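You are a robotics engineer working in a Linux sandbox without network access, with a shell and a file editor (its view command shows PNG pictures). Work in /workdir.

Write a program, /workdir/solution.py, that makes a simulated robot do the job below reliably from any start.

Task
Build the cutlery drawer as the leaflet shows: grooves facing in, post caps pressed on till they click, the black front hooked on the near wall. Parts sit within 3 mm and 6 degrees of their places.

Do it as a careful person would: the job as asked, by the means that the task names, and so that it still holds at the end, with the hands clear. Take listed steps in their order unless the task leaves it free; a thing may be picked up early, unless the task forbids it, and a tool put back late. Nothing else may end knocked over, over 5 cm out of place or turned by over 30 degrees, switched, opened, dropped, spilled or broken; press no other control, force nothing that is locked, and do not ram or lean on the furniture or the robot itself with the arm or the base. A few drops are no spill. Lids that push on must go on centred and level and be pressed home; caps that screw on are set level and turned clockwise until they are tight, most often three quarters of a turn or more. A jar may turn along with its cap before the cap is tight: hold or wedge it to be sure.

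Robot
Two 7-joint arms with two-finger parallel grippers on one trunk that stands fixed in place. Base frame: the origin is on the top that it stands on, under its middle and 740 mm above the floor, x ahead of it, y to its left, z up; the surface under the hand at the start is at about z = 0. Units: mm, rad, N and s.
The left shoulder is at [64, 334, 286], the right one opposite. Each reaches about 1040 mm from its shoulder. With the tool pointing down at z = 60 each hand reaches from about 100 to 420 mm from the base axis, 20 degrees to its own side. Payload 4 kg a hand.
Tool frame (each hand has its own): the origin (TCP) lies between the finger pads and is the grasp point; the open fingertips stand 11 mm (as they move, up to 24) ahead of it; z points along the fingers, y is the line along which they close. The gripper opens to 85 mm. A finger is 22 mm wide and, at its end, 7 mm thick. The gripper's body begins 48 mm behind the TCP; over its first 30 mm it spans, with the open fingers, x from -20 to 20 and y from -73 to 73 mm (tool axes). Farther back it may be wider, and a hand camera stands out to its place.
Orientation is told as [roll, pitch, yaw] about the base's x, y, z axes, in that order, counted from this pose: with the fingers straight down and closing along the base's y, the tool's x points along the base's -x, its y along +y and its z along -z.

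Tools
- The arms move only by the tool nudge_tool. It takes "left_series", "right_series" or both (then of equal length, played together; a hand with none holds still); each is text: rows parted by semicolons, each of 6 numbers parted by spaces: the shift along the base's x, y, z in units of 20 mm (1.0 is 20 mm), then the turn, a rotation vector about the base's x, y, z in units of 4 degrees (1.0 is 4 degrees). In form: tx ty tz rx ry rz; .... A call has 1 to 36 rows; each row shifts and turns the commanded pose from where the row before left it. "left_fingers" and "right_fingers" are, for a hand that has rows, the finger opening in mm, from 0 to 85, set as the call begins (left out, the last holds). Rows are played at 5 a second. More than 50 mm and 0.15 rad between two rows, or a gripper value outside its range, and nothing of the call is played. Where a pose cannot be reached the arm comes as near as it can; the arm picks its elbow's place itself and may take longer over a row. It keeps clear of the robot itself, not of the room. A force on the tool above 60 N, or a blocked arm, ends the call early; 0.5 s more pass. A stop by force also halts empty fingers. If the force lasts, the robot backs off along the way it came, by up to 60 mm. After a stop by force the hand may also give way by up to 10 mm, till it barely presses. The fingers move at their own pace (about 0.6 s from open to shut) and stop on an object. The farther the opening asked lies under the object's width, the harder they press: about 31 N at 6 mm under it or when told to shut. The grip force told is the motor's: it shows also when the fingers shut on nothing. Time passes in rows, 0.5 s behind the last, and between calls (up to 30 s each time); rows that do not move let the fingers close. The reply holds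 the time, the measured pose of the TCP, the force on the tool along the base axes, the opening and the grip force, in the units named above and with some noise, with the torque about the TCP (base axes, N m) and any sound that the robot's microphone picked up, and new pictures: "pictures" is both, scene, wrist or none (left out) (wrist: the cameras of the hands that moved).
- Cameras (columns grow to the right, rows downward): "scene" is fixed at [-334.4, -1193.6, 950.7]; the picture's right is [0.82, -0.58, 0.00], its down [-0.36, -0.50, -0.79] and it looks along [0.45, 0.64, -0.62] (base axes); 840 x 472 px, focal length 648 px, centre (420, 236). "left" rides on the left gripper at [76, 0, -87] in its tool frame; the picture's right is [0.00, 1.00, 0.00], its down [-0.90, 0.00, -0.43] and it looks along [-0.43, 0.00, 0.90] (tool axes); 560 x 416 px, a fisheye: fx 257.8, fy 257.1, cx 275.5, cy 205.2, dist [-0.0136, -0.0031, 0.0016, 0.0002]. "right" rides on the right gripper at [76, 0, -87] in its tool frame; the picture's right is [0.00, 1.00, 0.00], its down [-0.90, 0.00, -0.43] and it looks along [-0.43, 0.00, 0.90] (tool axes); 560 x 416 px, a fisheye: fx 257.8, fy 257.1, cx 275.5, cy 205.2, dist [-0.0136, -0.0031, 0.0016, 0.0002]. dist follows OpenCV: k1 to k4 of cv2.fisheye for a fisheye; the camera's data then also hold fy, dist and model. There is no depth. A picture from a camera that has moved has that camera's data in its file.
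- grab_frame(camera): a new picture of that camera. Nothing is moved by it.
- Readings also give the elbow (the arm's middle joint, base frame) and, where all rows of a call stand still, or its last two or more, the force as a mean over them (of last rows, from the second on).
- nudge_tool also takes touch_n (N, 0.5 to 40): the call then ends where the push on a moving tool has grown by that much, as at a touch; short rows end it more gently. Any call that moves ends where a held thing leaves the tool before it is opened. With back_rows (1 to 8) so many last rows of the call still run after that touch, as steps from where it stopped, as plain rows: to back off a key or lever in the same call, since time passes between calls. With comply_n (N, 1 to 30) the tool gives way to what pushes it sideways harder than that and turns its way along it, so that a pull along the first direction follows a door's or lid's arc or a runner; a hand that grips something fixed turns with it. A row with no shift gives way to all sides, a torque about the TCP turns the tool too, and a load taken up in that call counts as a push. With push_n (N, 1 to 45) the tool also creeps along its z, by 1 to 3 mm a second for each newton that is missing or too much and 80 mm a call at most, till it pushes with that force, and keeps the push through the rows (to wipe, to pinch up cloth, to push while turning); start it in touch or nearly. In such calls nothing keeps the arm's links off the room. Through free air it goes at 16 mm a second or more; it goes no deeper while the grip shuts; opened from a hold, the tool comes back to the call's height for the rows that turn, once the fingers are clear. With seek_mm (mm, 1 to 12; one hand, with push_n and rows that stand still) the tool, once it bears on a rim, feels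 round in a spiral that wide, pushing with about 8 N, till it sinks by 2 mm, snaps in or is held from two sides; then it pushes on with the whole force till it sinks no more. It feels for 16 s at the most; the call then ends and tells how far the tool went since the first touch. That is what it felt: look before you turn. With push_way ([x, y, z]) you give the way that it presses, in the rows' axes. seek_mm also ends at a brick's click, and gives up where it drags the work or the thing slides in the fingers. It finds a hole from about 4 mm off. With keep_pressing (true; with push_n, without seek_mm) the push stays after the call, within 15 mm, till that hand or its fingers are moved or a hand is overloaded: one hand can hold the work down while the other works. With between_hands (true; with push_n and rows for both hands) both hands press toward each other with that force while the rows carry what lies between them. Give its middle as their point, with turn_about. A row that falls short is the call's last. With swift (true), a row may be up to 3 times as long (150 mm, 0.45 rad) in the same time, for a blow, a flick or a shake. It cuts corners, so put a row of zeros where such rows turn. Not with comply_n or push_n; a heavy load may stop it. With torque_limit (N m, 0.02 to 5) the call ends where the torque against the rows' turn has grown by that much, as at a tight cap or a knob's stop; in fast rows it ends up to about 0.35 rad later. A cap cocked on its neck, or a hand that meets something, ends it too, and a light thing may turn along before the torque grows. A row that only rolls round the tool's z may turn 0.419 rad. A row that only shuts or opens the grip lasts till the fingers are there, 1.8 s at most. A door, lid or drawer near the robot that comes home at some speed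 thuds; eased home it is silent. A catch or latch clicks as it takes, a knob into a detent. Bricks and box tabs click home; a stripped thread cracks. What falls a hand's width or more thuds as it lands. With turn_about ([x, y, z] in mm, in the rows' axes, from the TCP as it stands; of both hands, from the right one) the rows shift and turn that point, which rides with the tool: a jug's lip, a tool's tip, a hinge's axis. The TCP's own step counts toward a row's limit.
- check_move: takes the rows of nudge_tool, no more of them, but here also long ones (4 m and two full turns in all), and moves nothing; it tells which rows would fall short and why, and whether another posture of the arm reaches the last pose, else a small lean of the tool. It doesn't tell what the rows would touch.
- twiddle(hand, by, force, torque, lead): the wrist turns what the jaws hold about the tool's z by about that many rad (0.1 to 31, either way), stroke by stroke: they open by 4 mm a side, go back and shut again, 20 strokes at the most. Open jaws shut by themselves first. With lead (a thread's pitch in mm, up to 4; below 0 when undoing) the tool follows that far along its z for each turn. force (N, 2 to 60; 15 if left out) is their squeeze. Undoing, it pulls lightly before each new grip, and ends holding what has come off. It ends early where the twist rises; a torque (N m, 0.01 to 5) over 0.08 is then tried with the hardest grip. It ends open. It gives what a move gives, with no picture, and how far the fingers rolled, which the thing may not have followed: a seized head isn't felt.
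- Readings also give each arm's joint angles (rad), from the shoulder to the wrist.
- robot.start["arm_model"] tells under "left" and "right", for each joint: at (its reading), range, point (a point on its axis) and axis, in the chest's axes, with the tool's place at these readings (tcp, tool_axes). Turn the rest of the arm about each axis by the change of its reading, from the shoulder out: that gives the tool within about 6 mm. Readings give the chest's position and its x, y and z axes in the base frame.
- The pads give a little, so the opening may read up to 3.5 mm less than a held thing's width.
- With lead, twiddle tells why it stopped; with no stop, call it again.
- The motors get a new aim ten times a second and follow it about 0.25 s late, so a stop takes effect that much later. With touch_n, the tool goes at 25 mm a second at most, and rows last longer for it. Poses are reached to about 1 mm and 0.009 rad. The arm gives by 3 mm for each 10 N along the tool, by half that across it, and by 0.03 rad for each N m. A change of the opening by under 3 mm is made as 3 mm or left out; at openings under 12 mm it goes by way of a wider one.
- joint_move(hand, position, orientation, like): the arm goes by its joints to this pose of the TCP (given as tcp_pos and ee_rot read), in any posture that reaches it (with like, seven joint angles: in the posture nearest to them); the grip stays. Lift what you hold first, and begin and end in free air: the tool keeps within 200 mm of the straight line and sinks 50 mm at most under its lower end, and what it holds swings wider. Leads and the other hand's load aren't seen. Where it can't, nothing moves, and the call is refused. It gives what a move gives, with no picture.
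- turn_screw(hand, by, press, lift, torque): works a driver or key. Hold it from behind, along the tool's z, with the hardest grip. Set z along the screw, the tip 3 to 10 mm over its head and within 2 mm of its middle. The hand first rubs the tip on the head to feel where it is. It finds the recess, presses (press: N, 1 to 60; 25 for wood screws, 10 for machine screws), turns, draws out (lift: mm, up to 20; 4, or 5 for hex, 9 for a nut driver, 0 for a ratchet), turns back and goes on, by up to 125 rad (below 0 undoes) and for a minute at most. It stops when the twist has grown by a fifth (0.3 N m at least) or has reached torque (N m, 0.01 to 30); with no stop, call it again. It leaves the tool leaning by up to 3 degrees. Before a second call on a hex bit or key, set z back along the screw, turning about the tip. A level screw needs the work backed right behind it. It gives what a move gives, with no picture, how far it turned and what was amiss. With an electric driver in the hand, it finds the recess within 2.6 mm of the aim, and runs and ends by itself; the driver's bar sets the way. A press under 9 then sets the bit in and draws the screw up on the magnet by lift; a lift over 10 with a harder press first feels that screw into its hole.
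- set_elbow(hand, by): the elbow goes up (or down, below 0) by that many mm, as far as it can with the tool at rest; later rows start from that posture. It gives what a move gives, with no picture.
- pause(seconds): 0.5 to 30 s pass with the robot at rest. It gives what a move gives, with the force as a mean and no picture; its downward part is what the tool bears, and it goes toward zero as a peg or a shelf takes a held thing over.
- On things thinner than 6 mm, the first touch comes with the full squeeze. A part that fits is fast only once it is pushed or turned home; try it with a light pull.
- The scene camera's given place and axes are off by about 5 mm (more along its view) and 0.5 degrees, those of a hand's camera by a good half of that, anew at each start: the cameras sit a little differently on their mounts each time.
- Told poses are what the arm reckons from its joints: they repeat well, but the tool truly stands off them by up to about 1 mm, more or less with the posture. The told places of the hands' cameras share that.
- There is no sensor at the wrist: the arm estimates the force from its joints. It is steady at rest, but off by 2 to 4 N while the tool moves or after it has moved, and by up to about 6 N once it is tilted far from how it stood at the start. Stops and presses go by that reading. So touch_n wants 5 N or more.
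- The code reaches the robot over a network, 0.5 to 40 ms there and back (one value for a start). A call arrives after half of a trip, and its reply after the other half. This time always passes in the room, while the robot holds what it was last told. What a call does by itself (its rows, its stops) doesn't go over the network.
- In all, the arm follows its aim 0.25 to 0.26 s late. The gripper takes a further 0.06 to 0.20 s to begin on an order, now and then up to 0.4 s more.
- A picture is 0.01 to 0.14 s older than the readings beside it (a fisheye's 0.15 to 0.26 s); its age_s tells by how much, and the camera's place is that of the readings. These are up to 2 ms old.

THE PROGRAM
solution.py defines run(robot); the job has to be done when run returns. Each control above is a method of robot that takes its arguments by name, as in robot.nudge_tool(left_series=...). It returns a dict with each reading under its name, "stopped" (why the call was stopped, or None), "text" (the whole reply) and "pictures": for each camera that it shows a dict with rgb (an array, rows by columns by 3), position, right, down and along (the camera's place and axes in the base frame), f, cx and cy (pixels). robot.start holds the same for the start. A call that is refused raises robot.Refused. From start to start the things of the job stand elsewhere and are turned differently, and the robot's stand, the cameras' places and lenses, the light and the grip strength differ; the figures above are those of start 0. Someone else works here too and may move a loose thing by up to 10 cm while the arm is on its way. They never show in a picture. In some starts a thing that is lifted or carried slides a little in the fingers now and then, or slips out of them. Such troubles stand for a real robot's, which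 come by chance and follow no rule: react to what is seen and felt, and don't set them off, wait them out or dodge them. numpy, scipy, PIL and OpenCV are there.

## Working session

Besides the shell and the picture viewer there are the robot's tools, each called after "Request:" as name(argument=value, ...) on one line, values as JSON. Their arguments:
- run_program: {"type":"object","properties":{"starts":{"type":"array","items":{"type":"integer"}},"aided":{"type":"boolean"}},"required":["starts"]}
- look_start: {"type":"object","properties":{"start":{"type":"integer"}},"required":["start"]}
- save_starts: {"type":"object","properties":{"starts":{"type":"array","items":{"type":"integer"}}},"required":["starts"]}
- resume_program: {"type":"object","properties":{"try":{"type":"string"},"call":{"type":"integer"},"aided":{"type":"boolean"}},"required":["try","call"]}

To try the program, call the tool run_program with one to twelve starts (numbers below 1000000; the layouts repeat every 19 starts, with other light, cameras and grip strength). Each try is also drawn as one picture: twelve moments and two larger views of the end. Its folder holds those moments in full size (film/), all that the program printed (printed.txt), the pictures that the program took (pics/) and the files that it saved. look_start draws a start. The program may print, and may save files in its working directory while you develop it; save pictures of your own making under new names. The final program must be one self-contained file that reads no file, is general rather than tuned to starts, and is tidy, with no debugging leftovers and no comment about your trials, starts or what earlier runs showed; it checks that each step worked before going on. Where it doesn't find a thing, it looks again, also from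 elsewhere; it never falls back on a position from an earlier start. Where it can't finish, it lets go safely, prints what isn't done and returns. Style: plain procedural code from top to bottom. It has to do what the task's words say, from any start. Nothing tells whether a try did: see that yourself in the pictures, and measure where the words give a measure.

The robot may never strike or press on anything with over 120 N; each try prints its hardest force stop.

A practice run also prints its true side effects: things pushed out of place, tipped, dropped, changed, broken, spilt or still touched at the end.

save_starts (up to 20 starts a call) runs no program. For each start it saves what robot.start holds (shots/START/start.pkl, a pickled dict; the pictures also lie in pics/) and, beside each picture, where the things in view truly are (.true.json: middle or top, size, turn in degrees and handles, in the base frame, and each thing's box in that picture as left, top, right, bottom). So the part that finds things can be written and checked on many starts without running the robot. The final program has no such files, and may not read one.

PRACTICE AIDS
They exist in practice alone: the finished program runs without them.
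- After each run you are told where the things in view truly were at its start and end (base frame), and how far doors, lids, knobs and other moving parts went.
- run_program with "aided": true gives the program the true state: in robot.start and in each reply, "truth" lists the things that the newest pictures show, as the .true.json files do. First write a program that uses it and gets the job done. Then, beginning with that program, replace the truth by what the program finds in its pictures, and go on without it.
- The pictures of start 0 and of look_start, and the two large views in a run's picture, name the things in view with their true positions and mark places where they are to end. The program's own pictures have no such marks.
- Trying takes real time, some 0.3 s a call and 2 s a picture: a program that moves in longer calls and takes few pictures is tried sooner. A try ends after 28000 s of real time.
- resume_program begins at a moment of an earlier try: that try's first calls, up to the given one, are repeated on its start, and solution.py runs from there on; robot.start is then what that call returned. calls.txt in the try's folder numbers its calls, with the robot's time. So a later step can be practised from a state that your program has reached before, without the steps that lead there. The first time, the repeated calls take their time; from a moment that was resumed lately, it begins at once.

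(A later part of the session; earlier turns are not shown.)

```bash
cd /workdir; cat src/10_shapes.py src/20_vision.py
```

```text
"""Builds the cutlery drawer in the leaflet's order.

Each part is found with the hand cameras, measured again from close by, gripped,
measured in the fingers, eased into its place and then checked there.
Units are mm, rad and N. Poses are 4 x 4 matrices in the robot's base frame.
"""
import itertools
from contextlib import suppress
from dataclasses import dataclass, replace
from functools import cache
from types import SimpleNamespace

import cv2
import numpy as np
from scipy.ndimage import gaussian_filter1d, minimum_filter1d
from scipy.optimize import linear_sum_assignment
from scipy.spatial import cKDTree
from scipy.spatial.transform import Rotation

HANDS = ("left", "right")
DEG = np.pi / 180
cell = SimpleNamespace()  # what is known of the robot and the things, filled in by run()


class Trouble(Exception):
    """A step did not work out."""


class Lost(Trouble):
    """A part is not where it was thought to be."""


# ---------------------------------------------------------------- poses

def pose(x=0.0, y=0.0, z=0.0, rx=0.0, ry=0.0, rz=0.0):
    """A shift and a rotation vector as a pose."""
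    matrix = np.eye(4)
    matrix[:3, :3] = cv2.Rodrigues(np.array([rx, ry, rz], float))[0]
    matrix[:3, 3] = x, y, z
    return matrix


def unpose(matrix):
    return np.r_[matrix[:3, 3], Rotation.from_matrix(matrix[:3, :3]).as_rotvec()]


def between(first, second):
    """The second pose in the axes of the first."""
    return np.linalg.inv(first) @ second


def apply(matrix, points):
    return np.asarray(points, float) @ matrix[:3, :3].T + matrix[:3, 3]


def raised(matrix, by):
    return pose(z=by) @ matrix


def backed(tool, by):
    return tool @ pose(z=-by)


def at_height(matrix, z):
    return raised(matrix, z - matrix[2, 3])


def heading(matrix):
    return np.arctan2(matrix[1, 0], matrix[0, 0])


def wrap(angle):
    return (angle + np.pi) % (2 * np.pi) - np.pi


def lean_of(matrix):
    """The angle of a pose's z from the vertical."""
    return np.arccos(np.clip(matrix[2, 2], -1, 1))


def unit(vectors):
    return vectors / (np.linalg.norm(vectors, axis=-1, keepdims=True) + 1e-12)


DOWN = pose(rx=np.pi)  # fingers down, the camera on the +x side
HALF_TURN = pose(rz=np.pi)


# ---------------------------------------------------------------- shapes
# A shape is a set of boxes (x0, x1, y0, y1, z0, z1) with points along its edges. A part's
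# x runs along it, its grooves or hooks face +y and its origin is the middle of its foot.

@dataclass(eq=False)
class Shape:
    name: str
    colour: str
    size: np.ndarray
    boxes: np.ndarray
    edges: np.ndarray
    bulk: np.ndarray  # its boxes and what else of it a hand has to keep clear of
    cuts: tuple = ()


@dataclass(eq=False)
class Part:
    form: Shape
    at: np.ndarray
    score: float = 0.0


def inside(boxes, points, margin=0.0):
    points = points[:, None]
    return ((points > boxes[:, 0::2] - margin) & (points < boxes[:, 1::2] + margin)).all(2).any(1)


def shape(name, colour, size, boxes, spacing=3.0, extras=()):
    """Each edge point has a tangent and the normals of the two faces that meet there."""
    boxes, axes, rows = np.array(boxes, float), np.eye(3), []
    for box, along in itertools.product(boxes, range(3)):
        a, b = (along + 1) % 3, (along + 2) % 3
        start, end = box[2 * along:2 * along + 2]
        count = max(3, int((end - start) / spacing))
        for side_a, side_b in itertools.product((0, 1), repeat=2):
            corner = axes[a] * box[2 * a + side_a] + axes[b] * box[2 * b + side_b]
            for t in np.linspace(start, end, count + 2)[1:-1]:
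                rows.append([corner + axes[along] * t, axes[along],
                             axes[a] * (2 * side_a - 1), axes[b] * (2 * side_b - 1)])
    rows = np.array(rows)
    point, first, second = rows[:, 0], 0.2 * rows[:, 2], 0.2 * rows[:, 3]
    covered = inside(boxes, point + first - second) | inside(boxes, point - first + second)
    return Shape(name, colour, np.array(size, float), boxes, rows[~covered], np.vstack([boxes, *extras]))


def spans(length, cuts):
    """The stretches of a board that its 7 mm cuts leave."""
    ends = [-length / 2] + [c + side for c in cuts for side in (-3.5, 3.5)] + [length / 2]
    return list(zip(ends[0::2], ends[1::2]))


def wall_shape(name, length, grooves):
    boxes = [(-length / 2, length / 2, -5, 1, 0, 60)]
    boxes += [(a, b, 1, 5, 0, 60) for a, b in spans(length, grooves)]
    wall = shape(name, "pale", (length, 10, 60), boxes)
    wall.cuts = grooves
    return wall


def divider_shape(name, length, notches, whole, notched):
    boxes = [(-length / 2, length / 2, -3, 3, *whole)]
    boxes += [(a, b, -3, 3, *notched) for a, b in spans(length, notches)]
    return shape(name, "brown", (length, 6, 42), boxes)


def rails_shape(form):
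    """The stretch of a rack's two rails in which a part of this form stands."""
    gauge, reach = 40 if form.size[0] > 200 else 50, 22 + 1.5 * form.size[1]
    return shape("rails", "pale", (2 * gauge + 20, 2 * reach, RAIL - RACK),
                 [(x - 10, x + 10, -reach, reach, -RACK, RAIL - RACK) for x in (-gauge, gauge)], 20.0)


def bin_shape():
    boxes = [(-39.5, 39.5, y, y + 3, 0, 56) for y in (-27.5, 24.5)]
    boxes += [(x, x + 3, -24.5, 24.5, 0, 56) for x in (-39.5, 36.5)]
    tub = shape("bin", "teal", (79, 55, 56), boxes + [(-36.5, 36.5, -24.5, 24.5, 0, 2)], 2.0)
    points = tub.edges[:, 0]
    tub.edges = tub.edges[(np.abs(points[:, :2]) < (33, 21)).any(1) & (points[:, 2] > 50)]  # all but its rim is rounded
    return tub


def ring(centre, radius, up):
    """Edge points round the top (up = 1) or the foot (up = -1) of a cylinder."""
    angles = np.linspace(0, 2 * np.pi, int(3.3 * radius), endpoint=False)
    out = np.c_[np.cos(angles), np.sin(angles), 0 * angles]
    return np.array([[centre + radius * o, (-o[1], o[0], 0), o, (0, 0, up)] for o in out])


def cap_shape():
    cap = shape("post cap", "grey", (24, 24, 15), [(-8.4, 8.4, -8.4, 8.4, 0, 15)],
                extras=[(-12, 12, -6, 6, 0, 15), (-6, 6, -12, 12, 0, 15)])
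    cap.edges = np.vstack([ring((0, 0, 15), 10.6, 1), ring((0, 0, 0), 11.8, -1)])
    return cap


def at_corners(boxes):
    """Boxes given about a post, outward, at all four posts."""
    return [(*sorted(x + np.sign(x) * np.array(box[:2])), *sorted(y + np.sign(y) * np.array(box[2:4])), *box[4:])
            for (x, y), box in itertools.product(POSTS, boxes)]


def bottom_shape():
    post = [(-6, 12, -6, 12), (-12, -5.8, -12, -5.8), (5.8, 12, -12, -6), (-12, -6, 5.8, 12)]
    boxes = [(-102, 102, -142, 142, 4, FLOOR)] + at_corners([(*piece, FLOOR, RIM) for piece in post])
    pegs_and_jig = at_corners([(-6, 6, -6, 6, RIM, RIM + 8), (-13, 26, -26, 28, 0, 7)])
    bottom = shape("drawer bottom", "white", (204, 284, FLOOR), boxes, 4.0, pegs_and_jig)
    pegs = [ring((x, y, RIM + 8), 4, 1) for x, y in POSTS]
    bottom.edges = np.vstack([bottom.edges[bottom.edges[:, 0, 2] >= FLOOR], *pegs])
    return bottom


RACK, RAIL, FLOOR, RIM = 4.0, 14.0, 12.0, 72.0  # heights of the racks' slots and rails, the drawer's floor and posts
WORKPLACE = np.array([(-320, 100, -560, 480, -10, 300)])  # this job's part of the bench, in the drawer's frame
GROOVES = (-64, 0, 64)
POSTS = [(90, 130), (90, -130), (-90, 130), (-90, -130)]
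BOTTOM = bottom_shape()
LONG_WALL = wall_shape("long wall", 245, GROOVES)
SHORT_WALL = wall_shape("short wall", 165, (0,))
LONG_DIVIDER = divider_shape("long divider", 257, GROOVES, (0, 21), (21, 42))
CROSS_DIVIDER = divider_shape("cross divider", 177, (0,), (21, 42), (0, 21))
BIN = bin_shape()
CAP = cap_shape()
FRONT = shape("front", "black", (284, 16, 80), [
    (-142, 142, -8, 8, 0, 80),
    (-117, -93, 8, 30, 65, 68), (-117, -93, 27, 30, 51, 65),
    (93, 117, 8, 30, 65, 68), (93, 117, 27, 30, 51, 65)], extras=[(-65, 65, -35, -8, 35, 45)])
BOARDS = [LONG_WALL, SHORT_WALL, LONG_DIVIDER, CROSS_DIVIDER]
FORMS = BOARDS + [BIN, CAP, FRONT]
RAILS = {form: rails_shape(form) for form in BOARDS + [FRONT]}
SEATS = {  # the leaflet's steps in order, in the drawer's frame
    LONG_WALL: [pose(90, 0, FLOOR, rz=np.pi / 2), pose(-90, 0, FLOOR, rz=-np.pi / 2)],
    SHORT_WALL: [pose(0, 130, FLOOR, rz=np.pi), pose(0, -130, FLOOR)],
    LONG_DIVIDER: [pose(0, 0, FLOOR, rz=np.pi / 2)],
    CROSS_DIVIDER: [pose(0, y, FLOOR) for y in GROOVES],
    BIN: [pose(-44, 32, FLOOR), pose(44, -32, FLOOR)],
    CAP: [pose(x, y, RIM) for x, y in POSTS],
    FRONT: [pose(-111, 0, 7, rz=-np.pi / 2)]}


# ---------------------------------------------------------------- cameras

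def project(view, points):
    """Columns and rows of points in a hand camera's fisheye picture."""
    local = (points - view.camera[:3, 3]) @ view.camera[:3, :3]
    off_axis = np.hypot(local[..., 0], local[..., 1])
    angle = np.arctan2(off_axis, local[..., 2])
    scale = angle * np.polyval(view.bend, angle ** 2) / np.maximum(off_axis, 1e-9)
    return local[..., :2] * scale[..., None] * view.focal + view.centre


def sample(image, pixels):
    """The picture's values at any array of pixels."""
    flat = pixels.reshape(-1, 2).astype(np.float32)
    padded = np.resize(flat, (len(flat) // 1024 + 1, 1024, 2))
    values = cv2.remap(image, padded, None, cv2.INTER_LINEAR, borderMode=cv2.BORDER_REPLICATE)
    return values.reshape(-1, *image.shape[2:])[:len(flat)].reshape(pixels.shape[:-1] + image.shape[2:])


def finger_lead(width):
    """How far the fingertips stand ahead of the TCP at this opening."""
    return np.sqrt(57.0 ** 2 - (width / 2 - 5) ** 2) - 32.7


def hand_outline(width):
    """Boxes in the tool's frame that hide things from its camera."""
    boxes, lead, half = [(-22, 22, -42, 42, -200, -56)], finger_lead(width), width / 2
    for side in (-1, 1):
        boxes.append((-12.5, 12.5, *sorted(side * (half + np.array([-0.3, 12]))), -30, lead + 2))
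        boxes.append((-21, 21, *sorted(side * (half + np.array([-0.6, 14]))), -45, lead - 41))
        boxes.append((-21, 21, *sorted(side * np.array([min(half, 5 + half / 2) - 0.6, half + 14])), -110, -38))
        boxes.append((-10, 10, *sorted(side * np.array([half + 10, 90])), -110, lead - 47))
    return np.array(boxes, float)


def make_view(hand, picture, tool, width):
    told = np.eye(4)
    told[:3] = np.array([picture[key] for key in ("right", "down", "along", "position")]).T
    rgb = np.asarray(picture["rgb"], np.float32)
    return SimpleNamespace(
        hand=hand, rgb=rgb, maps={}, told=told, camera=told @ cell.mount[hand], tool=tool,
        outline=hand_outline(width), focal=np.array([picture["f"], picture["fy"]]),
        centre=np.array([picture["cx"], picture["cy"]]), bend=np.r_[picture["dist"][::-1], 1.0])


TINTS = {  # warmth, greenness and lightness, as logarithms against the white plate: mean, spread
    "pale": ((0.42, 0.06, 0.0), (0.22, 0.09, 0.35)),
    "brown": ((0.70, -0.045, -0.97), (0.25, 0.10, 0.47)),
    "black": ((-0.06, -0.01, -1.45), (0.26, 0.07, 0.55)),
    "grey": ((-0.04, -0.012, -0.87), (0.14, 0.05, 0.60)),
    "teal": ((-0.59, 0.27, -0.55), (0.27, 0.14, 0.65)),
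    "wood": ((0.72, 0.02, -0.7), (0.33, 0.12, 1.3)),
    "dark": ((0.05, -0.01, -1.8), (0.30, 0.09, 0.75)),
    "white": ((0.02, 0.01, -0.07), (0.13, 0.05, 0.40))}


def likeness(view, colour):
    """How much each pixel has this colour, 0 to 1."""
    if colour not in view.maps:
        red, green, blue = cv2.split(np.log(cv2.GaussianBlur(view.rgb, (0, 0), 0.7) / cell.white[view.hand] + 0.05))
        mean, spread = TINTS[colour]
        tints = np.dstack([red - blue, green - (red + blue) / 2, green])
        view.maps[colour] = np.exp(-0.5 * (((tints - mean) / spread) ** 2).sum(2)).astype(np.float32)
    return view.maps[colour]


def crossed(boxes, frame, eye, points):
    """Whether the line from each point to the eye passes through one of the boxes."""
    back = np.linalg.inv(frame)
    start = apply(back, points)[:, None]
    ray = apply(back, eye) - start + 1e-9
    hull = np.c_[boxes[:, 0::2].min(0), boxes[:, 1::2].max(0)].reshape(1, 6)
    hit = np.ones(len(points), bool)
    for group in (hull, boxes):
        first, second = ((group[:, k::2] - start[hit]) / ray[hit] for k in (0, 1))
        enter = np.maximum(np.minimum(first, second).max(2), 0)
        leave = np.minimum(np.maximum(first, second).min(2), 1)
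        hit[hit] = (enter < leave).any(1)
    return hit


def visible(view, points, things=()):
    """Whether points are in the picture, hidden neither by the hand nor by things (shape, pose)."""
    pixels = project(view, points)
    size = np.array(view.rgb.shape[1::-1])
    shown = ((pixels > 5) & (pixels < size - 6)).all(1)
    shown &= np.linalg.norm(pixels - size / 2, axis=1) < size[0] / 2 - 12
    for boxes, frame in [(view.outline, view.tool)] + [(s.boxes, at) for s, at in things]:
        shown[shown] = ~crossed(boxes, frame, view.camera[:3, 3], points[shown])
    return shown


# ---------------------------------------------------------------- fitting a shape's edges

def edges_in_view(view, form, at, others):
    """The edge points that this view should show."""
    edges = form.edges
    eye = apply(np.linalg.inv(at), view.camera[:3, 3])
    facing = np.einsum("nkj,nj->nk", edges[:, 2:], unit(eye - edges[:, 0]))
    edges = edges[(facing.max(1) > 0.15) & ((facing.min(1) < 0) | (form.colour != "teal"))]
    clear = edges[:, 0] + 0.3 * (edges[:, 2] + edges[:, 3])
    return edges[visible(view, apply(at, clear), [(form, at)] + list(others))]


def colour_steps(colours):
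    """For rows of colours a quarter pixel apart: the strength of the step at each, plain and against the grain."""
    slope = 4 * np.linalg.norm(gaussian_filter1d(colours, 2.5, axis=1, order=1), axis=2)
    return slope, slope / (3.0 + 0.03 * gaussian_filter1d(colours.mean(2), 8, axis=1))


def edge_profiles(view, form, at, edges, reach):
    """The steps across each edge point, from the inside out. A bin stands out by its lack of red."""
    pixels = project(view, apply(at, edges[:, 0]))
    along = unit(project(view, apply(at, edges[:, 0] + edges[:, 1])) - pixels)
    outward = project(view, apply(at, edges[:, 0] + (edges[:, 2] + edges[:, 3]) * (1, 1, 0))) - pixels
    across = along @ np.array([[0, 1], [-1, 0]])
    across *= np.where((across * outward).sum(1) < 0, -1, 1)[:, None]
    steps = np.arange(-4 * reach - 8, 4 * reach + 9) / 4
    grid = pixels[:, None] + steps[:, None] * across[:, None]
    colours = np.mean([sample(view.rgb, grid + k * along[:, None]) for k in (-1.5, -0.5, 0.5, 1.5)], 0)
    if form.colour == "teal":
        slope = contrast = np.maximum(gaussian_filter1d(colours / cell.white[view.hand] @ (200, 0, -200), 3, order=1), 0)
    else:
        slope, contrast = colour_steps(colours)
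    return pixels, across, slope[:, 8:-8], contrast[:, 8:-8]


def find_edges(view, form, at, edges, reach):
    """Where the picture has a step near each edge point, its direction and how sure that is."""
    pixels, across, slope, contrast = edge_profiles(view, form, at, edges, reach)
    steps = np.linspace(-reach, reach, slope.shape[1])
    peaks = (slope[:, 1:-1] >= slope[:, :-2]) & (slope[:, 1:-1] > slope[:, 2:])
    merit = peaks * (np.sqrt(contrast) * np.exp(-0.5 * (steps / reach) ** 2))[:, 1:-1]
    rows, best = np.arange(len(edges)), merit.argmax(1) + 1
    before, peak, after = (slope[rows, best + k] for k in (-1, 0, 1))
    nudge = np.clip((before - after) / (2 * (before - 2 * peak + after) - 1e-9), -1, 1) / 4
    sure = np.clip(contrast[rows, best] - 0.6, 0, 1) * peaks.any(1)
    return pixels + across * (steps[best] + nudge)[:, None], across, sure


def settle(arrange, guess, spread, reaches):
    """Moves the unknowns till the edges of the (view, shape, pose, others) that arrange gives
    for them lie on the pictures' edges. Spread says how far each may be from its guess.
    Returns them, and each edge point with whether it was found."""
    guess, spread = np.array(guess, float), np.array(spread, float)
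    values, free = guess.copy(), np.flatnonzero(spread)
    for reach in reaches:
        marks = []
        for view, form, at, others in arrange(values):
            edges = edges_in_view(view, form, at, others)
            marks.append((edges, *find_edges(view, form, at, edges, reach)))
        sure = np.concatenate([mark[3] for mark in marks])

        def misses(trial):
            return np.concatenate([((project(view, apply(at, edges[:, 0])) - found) * across).sum(1)
                                   for (view, _, at, _), (edges, found, across, _) in zip(arrange(trial), marks)])

        miss = misses(values)
        slopes = np.array([(misses(values + 0.01 * spread * np.eye(len(values))[k]) - miss) / 0.01 for k in free]).T
        step = np.zeros(len(free))
        for scale in np.geomspace(reach, reach / 5, 8):
            weight = 2 * sure / (1 + ((miss + slopes @ step) / scale) ** 2) ** 2
            weighted = slopes.T * weight
            step = -np.linalg.solve(weighted @ slopes + np.eye(len(free)),
                                    weighted @ miss + (values - guess)[free] / spread[free])
        values[free] += step * spread[free]
    found = (np.abs(misses(values)) < reach / 1.5) & (sure > 0.2)
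    return values, np.concatenate([mark[0] for mark in marks]), found
```

```bash
cd /workdir; cat src/30_search.py src/40_arms.py
```

```text
# ---------------------------------------------------------------- finding things in pictures

def level_grid(origin, counts, step):
    """Points on the level plane around the origin; rows run along its x."""
    x, y = np.meshgrid(*[(np.arange(n) - (n - 1) / 2) * step for n in counts], indexing="ij")
    return apply(origin, np.stack([x, y, 0 * x], -1))


def spot_drawer(view):
    """The score and pose of the best white plate of the drawer's size with darker bench all round."""
    white = view.rgb.min(2) / np.percentile(view.rgb.min(2), 97)
    best = (-1.0, None)
    for yaw in np.arange(-42, 43, 3) * DEG:
        points = level_grid(pose(*view.tool[:2, 3], FLOOR, rz=yaw), (150, 220), 4.0)
        shown = visible(view, points.reshape(-1, 3)).reshape(150, 220)
        plan = np.where(shown, np.minimum(sample(white, project(view, points)), 0.8), 0.4)
        sides = [np.roll(strip, side * (half - 1), axis) - np.roll(strip, side * (half + 2), axis)
                 for axis, half, strip in ((0, 25, cv2.blur(plan, (51, 3))), (1, 35, cv2.blur(plan, (3, 31))))
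                 for side in (-1, 1)]
        score = np.min(sides, 0) + np.mean(sides, 0)
        peak = np.unravel_index(score.argmax(), score.shape)
        if score[peak] > best[0]:
            best = score[peak], pose(*points[peak][:2], rz=yaw)
    return best


def plan_of(colour, views, points):
    """How much the points have this colour, judged most by the views from straight above."""
    total, weights = 0.4e-6, 1e-6  # what no view shows stays undecided
    for view in views:
        ray = view.camera[:3, 3] - points
        distance = np.linalg.norm(ray, axis=-1)
        weight = (ray[..., 2] / distance) ** 4 * (200 / distance) ** 2
        weight[weight < 0.004] = 0
        weight[weight > 0] *= visible(view, points[weight > 0])
        total, weights = total + weight * sample(likeness(view, colour), project(view, points)), weights + weight
    return (total / weights).astype(np.float32)


def top_pattern(form, yaw, step):
    """Weights that sum a plan over the form's top face, less its border and what is beyond a board's ends."""
    length, width = form.size[:2] / 2
    count = int((length + 26) / step) * 2 + 1
    x, y, _ = np.abs(level_grid(pose(rz=-yaw), (count, count), step)).transpose(2, 0, 1)
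    outside = np.hypot(x, y) - length if form is CAP else np.maximum(x - length, y - width)
    if form is BIN:
        outside = np.abs(outside + 1.5) - 1.5
    areas = [(1, np.clip(0.5 - outside / step, 0, 1)), (-1, (outside > 2) & (outside < 7))]
    if length > 5 * width:
        areas.append((-0.8, (np.abs(x - length - 14) < 10) & (y < width)))
    return sum(weight * area / area.sum() for weight, area in areas)


def spot(form, views, origin, extent, step=2.0):
    """What looks like the form in an area around the origin, each with its score."""
    points = level_grid(at_height(origin, form.size[2] + 2), [int(e / step) for e in extent], step)
    plan = plan_of(form.colour, views, points)
    yaws = [0.0] if form is CAP else np.linspace(0, np.pi, 2 * int(form.size[0] / 4), endpoint=False)
    best, best_yaw = np.full(plan.shape, -1.0), np.zeros(plan.shape)
    for yaw in yaws:
        score = cv2.filter2D(plan, -1, top_pattern(form, yaw, step), borderType=cv2.BORDER_CONSTANT)
        best_yaw[score > best] = yaw
        best = np.maximum(best, score)
    peaks = (best >= cv2.dilate(best, np.ones((9, 9)))) & (best > 0.22)
    return [Part(form, pose(*point[:2], 2, rz=heading(origin) + yaw), score)
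            for score, point, yaw in zip(best[peaks], points[peaks], best_yaw[peaks])]


def leaflet_edge(views):
    """For places along the drawer's y, how far behind its middle the white of the leaflets begins."""
    points = level_grid(at_height(cell.drawer @ pose(165), 0), (20, 330), 4.0)
    white = cv2.blur(plan_of("white", views, points), (9, 1)) > 0.35
    first = np.where(white.any(0), white.argmax(0), len(white))
    return apply(np.linalg.inv(cell.drawer), points[0])[:, 1], minimum_filter1d(125 + 4 * first, 41)


def assembly(drawer):
    """The bottom and all that is built on it, as shapes and poses."""
    return [(BOTTOM, drawer)] + [(form, drawer @ local) for form, local in cell.built]


def scenery(but=None):
    return (assembly(cell.drawer) + [(RAILS[slot.form], slot.at) for slot in cell.slots]
            + [(part.form, part.at) for part in cell.loose + cell.astray if part is not but])


def footing(part):
    """The height at which a part stands: in a rack's slot or on the bench."""
    in_slot = any((np.abs(between(slot.at, part.at)[:2, 3]) < (90, 8)).all() for slot in cell.slots)
    return RACK if part.form in RAILS and (in_slot or not cell.slots) else 0.0


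def overlaps(part, form, at):
    """Whether the part, seen from above, covers some of another thing."""
    length, width = part.form.size[:2] / 2
    points = apply(between(at, part.at), box_points([(-length, length, -width, width, 0, 0)], 4))
    return (np.abs(points[:, :2]) < form.size[:2] / 2 - 3 * (form is CAP)).all(1).any()


def free_seats(form):
    taken = [seat[:3, 3] for other, seat in cell.built if other is form]
    return [seat for seat in SEATS[form] if not any(np.allclose(seat[:3, 3], place) for place in taken)]


def in_stock(form):
    return [part for part in cell.loose if part.form is form]


def take_stock(views, origin, extent):
    """Adds the likeliest loose parts in an area to the stock, as many of each form as are missing."""
    wanted = [form for form in FORMS for _ in free_seats(form)[len(in_stock(form)):]]
    finds = [part for form in FORMS if form in wanted for part in spot(form, views, origin, extent)]
    for part in sorted(finds, key=lambda part: -part.score):
        taken = [(BOTTOM, cell.drawer)] + [(other.form, other.at) for other in cell.loose]
        ours = inside(WORKPLACE, between(cell.drawer, part.at)[None, :3, 3], 70)[0]
        if ours and part.form in wanted and not any(overlaps(part, *other) for other in taken):
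            wanted.remove(part.form)
            cell.loose.append(part)
            measure(part, sorted(views, key=lambda view: np.linalg.norm(view.camera[:3, 3] - part.at[:3, 3]))[:2])


def outline_found(form, edges, found):
    """How well the outline of the form's top was found, 0 to 1."""
    top = edges[:, 0, 2] > form.size[2] - 0.1
    ends = top & (np.abs(edges[:, 0, 0]) > form.size[0] / 2 - 0.6)
    shares = [found[part].sum() / (part.sum() + 1) for part in (top, top if form is CAP else ends)]
    return np.sqrt(shares[0] * shares[1])


def faces_right(form, at, views):
    """Whether a wall's dark grooves or the front's grey hooks show on its +y side rather than on the other."""
    marks = [(x + dx, 3.2, 60) for x in form.cuts for dx in (-1.5, 0, 1.5)]
    if form is FRONT:
        marks = box_points([(x - 7, x + 7, 15, 25, 68, 68) for x in (-105, 105)], 4)
    evidence = 0.0
    for view in views:
        points = np.array([apply(at, marks), apply(at @ HALF_TURN, marks)])
        shown = visible(view, points[0]) & visible(view, points[1])
        image = likeness(view, "grey") if form is FRONT else -np.log(view.rgb[..., 1] + 5)
        this, other = sample(image, project(view, points))
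        evidence += ((this - other) * shown).mean()
    return evidence > 0


def measure(part, views):
    """Fits a standing part to the views and finds which way it faces. Returns how well it fits."""
    form, others, fits = part.form, scenery(part), []
    sided = form is FRONT or bool(form.cuts)
    for turn in (0, np.pi) if sided else (0,):
        start = at_height(part.at, footing(part)) @ pose(rz=turn)
        values, edges, found = settle(
            lambda v: [(view, form, start @ pose(*v[:3], rz=v[3]), others) for view in views],
            np.zeros(4), (5, 5, 0.2, 0 if form is CAP else 0.06), (8, 5, 3, 3) if form is BIN else (8, 5, 3, 2, 2))
        at, quality = start @ pose(*values[:3], rz=values[3]), outline_found(form, edges, found)
        fits.append(((sided and faces_right(form, at, views)) + quality + found.sum() / (len(found) + 1), quality, at))
    _, quality, part.at = max(fits, key=lambda fit: fit[0])
    return quality


def find_near(part, view):
    """Finds a part again in a close view. Returns whether it is there."""
    others = [(other.form, other.at) for other in cell.loose if other is not part] + [(BOTTOM, cell.drawer)]
    finds = [find for find in spot(part.form, [view], part.at, part.form.size[:2] + 200)
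             if not any(overlaps(find, *other) for other in others)]
    before = part.at
    for find in sorted(finds, key=lambda find: np.linalg.norm(find.at[:2, 3] - before[:2, 3]) / 300 - find.score)[:3]:
        part.at = find.at
        quality = measure(part, [view])
        trace("near", find.score, quality)
        if quality > 0.5:
            return True
    part.at = before
    return False


# ---------------------------------------------------------------- what the arms can reach

UPPER_ARM, FOREARM, WRIST = 421.0, 314.0, 309.0
CAMERA = np.array([76.0, 0.0, -87.0])  # in the tool's frame
HIGH = 330.0  # a height of the TCP that clears all that stands on the bench


def posture(hand, tool):
    """Elbow, wrist, the wrist's bend and the last joint's angle, with the elbow up."""
    shoulder, along = cell.shoulder[hand], tool[:3, 2]
    wrist = tool[:3, 3] - WRIST * along
    span = np.linalg.norm(wrist - shoulder)
    out = (wrist - shoulder) / span
    cosine = np.clip((UPPER_ARM ** 2 + span ** 2 - FOREARM ** 2) / (2 * UPPER_ARM * span), -1, 1)
    elbow = shoulder + UPPER_ARM * (out * cosine + unit((0, 0, 1) - out * out[2]) * np.sqrt(1 - cosine ** 2))
    forearm = unit(wrist - elbow) @ tool[:3, :3]
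    return elbow, wrist, np.arccos(forearm[2]), np.arctan2(forearm[1], forearm[0])


def box_points(boxes, spacing):
    grids = [np.meshgrid(*[np.linspace(box[k], box[k + 1], int((box[k + 1] - box[k]) / spacing) + 2)
                           for k in (0, 2, 4)]) for box in boxes]
    return np.concatenate([np.stack(grid, -1).reshape(-1, 3) for grid in grids])


def hand_points(width):
    """Points of the fingers and their links, in slices, and of the gripper, its camera and the wrist."""
    lead, half, elbows = finger_lead(width), width / 2, 62 + width / 10
    slices = [(11, half + 7, lead), (11, half + 8, lead - 12), (12, half + 11, lead - 24), (14, half + 15, lead - 36),
              (20, half + 33, lead - 46), (20, elbows, -58 - width / 3), (20, elbows, -95)]
    finger = np.unique(box_points([(-x, x, half, y, z, z) for x, y, z in slices], 8), axis=0)
    body = box_points([(-20, 20, -25, 25, -60, -48), (-36, 36, -36, 36, -300, -70), (55, 98, -22, 22, -125, -76),
                       (40, 82, -45, 45, -200, -155)], 24)
    return np.concatenate([finger, finger * (1, -1, 1), body])


def strain(hand, tool, points):
    """0 for an easy pose, more towards the arm's limits, and infinite where the arm cannot
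    take it or would bring the points (in the tool's frame) near the robot or the leaflets."""
    elbow, wrist, bend, twist = posture(hand, tool)
    span = np.linalg.norm(wrist - cell.shoulder[hand])
    beyond = -np.sign(cell.shoulder[hand][1]) * tool[1, 3]  # how far it is on the other arm's side
    if not (252 < span < 727 and 0.25 < bend < 1.9 and beyond < 470):
        return np.inf
    points = apply(tool, points)
    from_mast = np.linalg.norm(np.linspace(elbow, wrist, 6)[:, :2], axis=1).min()
    for other, shoulder in cell.shoulder.items():
        room = np.where(points[:, 2] < 120, 54, 66 if other == hand else 80)
        if (np.linalg.norm(points[:, :2] - shoulder[:2], axis=1) < room).any():
            return np.inf
    if (np.linalg.norm(points[:, :2], axis=1) < 55).any() or from_mast < 100:
        return np.inf  # the mast between the arms
    if cell.drawer is not None:
        local = apply(np.linalg.inv(cell.drawer), points)
        room = np.interp(local[:, 1], *cell.leaflets) + np.minimum(0.45 * local[:, 2], 60)
        if ((local[:, 2] < 285) & (local[:, 0] > room)).any():
            return np.inf  # the leaflets that stand behind the drawer
    costs = (285 - span) / 30, (span - 600) / 100, (abs(twist) - 2.3) * 3, (160 - from_mast) / 25, (beyond - 300) / 100
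    return np.maximum(costs, 0).sum()


def apart(tree, points, gap):
    return tree is None or np.isinf(tree.query(points, distance_upper_bound=gap)[0]).all()


def easy(hand, tool, points):
    """The strain of a pose to stop at: the last joint must be off its stop there."""
    return strain(hand, tool, points) if abs(posture(hand, tool)[3]) < 2.8 else np.inf


def yaw_and_lean(tool):
    """Splits the tool's orientation into a turn about the vertical and a lean from it."""
    x, y, z, w = Rotation.from_matrix(tool[:3, :3] @ DOWN[:3, :3]).as_quat()
    yaw = 2 * np.arctan2(z, w)
    return yaw, unpose(pose(rz=-yaw) @ tool @ DOWN)[3:]


def leg(start, end, turns):
    """Poses on the straight way to the end, one for each row, with so many extra full turns."""
    (yaw, lean), (end_yaw, end_lean) = yaw_and_lean(start), yaw_and_lean(end)
    turn = wrap(end_yaw - yaw) + 2 * np.pi * turns
    shift = end[:3, 3] - start[:3, 3]
    rows = int(max(np.linalg.norm(shift) / 42, np.hypot(turn, np.linalg.norm(end_lean - lean)) / 0.13)) + 1
    return [pose(*(start[:3, 3] + t * shift), rz=yaw + t * turn) @ pose(0, 0, 0, *(lean + t * (end_lean - lean))) @ DOWN
            for t in np.arange(1, rows + 1) / rows]


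def occupied(hand, fingers=None):
    """Points of the hand, opened as it is or wider, and of its load."""
    points = hand_points(max(opening(hand), fingers or 0))[::3]
    if cell.load and cell.load.hand == hand:
        points = np.concatenate([points, apply(cell.load.held, box_points(cell.load.form.boxes, 30))])
    return points


def route(hand, stops, points, beside):
    """A way through the stops that keeps clear, also of the points beside, and keeps the last joint in range, or None."""
    way = [cell.aim[hand]]
    joint = cell.reading[hand + "_joint angles"][6] * cell.twist_sign[hand]
    for stop in stops:
        if stop is not stops[-1] and min(np.abs(stop - other).max() for other in (way[-1], stops[-1])) < 1e-6:
            continue
        for turns in (0, 1, -1):
            poses = leg(way[-1], stop, turns)
            twists = np.unwrap([posture(hand, p)[3] for p in [way[-1]] + poses])
            twists += 2 * np.pi * np.round((joint - twists[0]) / (2 * np.pi))
            if np.abs(twists[1:]).max() < max(2.95, abs(twists[0]) + 0.02):
                break
        else:
            return None
        if stop is not stops[0] and not all(np.isfinite(strain(hand, p, points)) and apart(beside, apply(p, points), 25)
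                                            for p in poses[:-1]):
            return None
        way, joint = way + poses, twists[-1]
    return way[1:]


# ---------------------------------------------------------------- moving

def measured(hand):
    tool = pose(*cell.reading[hand + "_tcp_pos"])
    tool[:3, :3] = Rotation.from_euler("xyz", cell.reading[hand + "_ee_rot"]).as_matrix() @ np.diag([-1, 1, -1])
    return tool


def opening(hand):
    return cell.reading[hand + "_width"]


def force(hand):
    return np.array(cell.reading[hand + "_ft_force"])


def command(control, **arguments):
    """Calls one of the robot's controls and notes its readings."""
    try:
        reply = getattr(cell.robot, control)(**arguments)
    except cell.robot.Refused as refusal:
        raise Trouble("a move was refused (%s)" % refusal) from None
    cell.reading.update({key: value for key, value in reply.items() if key != "pictures"})
    return reply


def play(hand, poses, fingers=None, **options):
    """Moves the hand's aim through the poses. Returns why it was stopped, or None."""
    if fingers is not None:
        options[hand + "_fingers"] = float(fingers)
    poses = steps(cell.aim[hand], poses[0], 48) + list(poses[1:])
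    for first in range(0, len(poses), 36):
        way = [cell.aim[hand]] + poses[first:first + 36]
        rows = [np.r_[(b[:3, 3] - a[:3, 3]) / 20, unpose(b @ np.linalg.inv(a))[3:] / (4 * DEG)]
                for a, b in zip(way, way[1:])]
        options[hand + "_series"] = "; ".join(" ".join("%.5f" % value for value in row) for row in rows)
        stopped = command("nudge_tool", **options)["stopped"]
        cell.aim[hand] = way[-1]
        if stopped:
            cell.aim[hand] = measured(hand)
            return stopped
    return None


def anchor(hand):
    """In free air: brings the reckoned aim to within the arm's smallest step of where the hand is."""
    tool, limit = measured(hand), np.repeat([0.35, 0.003], 3)
    cell.aim[hand] = tool @ pose(*np.clip(unpose(between(tool, cell.aim[hand])), -limit, limit))


def steps(start, end, length):
    """Poses on a short straight way, so many mm apart."""
    change = unpose(between(start, end))
    count = int(max(np.linalg.norm(change[:3]) / length, np.linalg.norm(change[3:]) / 0.14)) + 1
    return [start @ pose(*(change * k / count)) for k in range(1, count + 1)]


def glide(hand, tool, length=25.0, fingers=None, **options):
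    return play(hand, steps(cell.aim[hand], tool, length), fingers, **options)


def park_pose(hand):
    side = np.sign(cell.shoulder[hand][1])
    return pose(*(cell.shoulder[hand][:2] + (180, 270 * side)), HIGH, rz=side) @ DOWN


def detours(hand, tool, points):
    """Stops on the way to a pose: up, across and down; first straight and low, then round and high."""
    here, base = cell.aim[hand], cell.shoulder[hand][:2]
    level = 108 - min(apply(p, points)[:, 2].min() - p[2, 3] for p in (here, tool))
    outward = unit((here[:2, 3] + tool[:2, 3]) / 2 - base)
    hubs = [] if cell.drawer is None else [cell.drawer[:2, 3]]
    for height in (level, level + 70, max(HIGH, level + 205)):
        start, end = (at_height(p, max(p[2, 3], height)) for p in (here, tool))
        for hub in [None] + hubs + [base + 330 * outward, base + 480 * outward]:
            yield [start] + ([] if hub is None else [pose(*(hub - p[:2, 3])) @ p for p in (start, end)]) + [end, tool]
    chance = np.random.default_rng(0)
    for _ in range(300):
        start, end = (at_height(p, max(p[2, 3], level)) for p in (here, tool))
        hubs = [pose(*(p[:2, 3] + chance.normal(0, 130, 2)), level + chance.uniform(0, 220),
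                     rz=heading(p) + chance.normal(0, 0.8)) @ DOWN for p in (here, tool)]
        if all(np.isfinite(strain(hand, hub, points)) for hub in hubs):
            yield [start] + hubs + [end, tool]


def raise_elbow(hand):
    """Brings the elbow back up where it has sunk to one side."""
    sunk = posture(hand, measured(hand))[0] - cell.reading[hand + "_elbow"]
    if np.linalg.norm(sunk) > 60 and sunk[2] > 8:
        trace("elbow", np.round(sunk))
        with suppress(Trouble):
            command("set_elbow", hand=hand, by=300)
        anchor(hand)


def travel(hand, tool, fingers=None, alone=True):
    """Takes the hand through free air to a pose. If it is to be alone, the other hand is parked first."""
    other = HANDS[hand == "left"]
    if alone and not cell.parked[other]:
        park(other, alone=False)
    beside = None if alone else cKDTree(apply(measured(other), occupied(other)))
    points = occupied(hand, fingers)
    way = next(filter(None, (route(hand, stops, points, beside) for stops in detours(hand, tool, points))), None)
    if way is None:
        raise Trouble("the %s hand finds no clear way" % hand)
    cell.parked[hand] = False
    for stretch in np.array_split(way, len(way) // 11 + 1):
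        raise_elbow(hand)
        stopped = play(hand, stretch, fingers)
        miss = unpose(between(stretch[-1], measured(hand)))
        if stopped:
            break
    anchor(hand)
    if stopped or np.linalg.norm(miss[:3]) > 5 or np.linalg.norm(miss[3:]) > 0.04:
        raise Trouble("the %s hand did not get there (%s)" % (hand, stopped or "it fell short"))


def park(hand, alone=True):
    travel(hand, park_pose(hand), alone=alone)
    cell.parked[hand] = True


def look(hand):
    """A picture from the hand's camera, with the hand at rest."""
    reply = command("nudge_tool", **{hand + "_series": "0 0 0 0 0 0"}, pictures="wrist")
    return make_view(hand, reply["pictures"][hand], measured(hand), opening(hand))


def wake(robot):
    """Takes in the robot's state and lifts both hands clear."""
    model = robot.start["arm_model"]
    cell.robot, cell.reading, cell.drawer, cell.leaflets = robot, dict(robot.start), None, ([0], [125])
    cell.built, cell.loose, cell.slots, cell.shunned, cell.searched = [], [], [], [], []
    cell.astray = []  # parts that may have fallen, as they were last known; without a score, only roughly
    cell.white, cell.load = {}, None
    chest = np.array(robot.start["chest position"])
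    cell.shoulder = {h: chest + (*model[h]["point"][0][:2], model[h]["point"][1][2]) for h in HANDS}
    cell.twist_sign = {h: -np.sign(np.dot(model[h]["axis"][6], model[h]["tool_axes"][2])) for h in HANDS}
    cell.mount = {h: np.eye(4) for h in HANDS}
    cell.drawer_for = {}  # the drawer's pose as each arm reckons it
    cell.aim = {h: measured(h) for h in HANDS}
    cell.parked = {h: True for h in HANDS}
    for hand in HANDS:
        glide(hand, at_height(cell.aim[hand], max(HIGH, cell.aim[hand][2, 3])))
```

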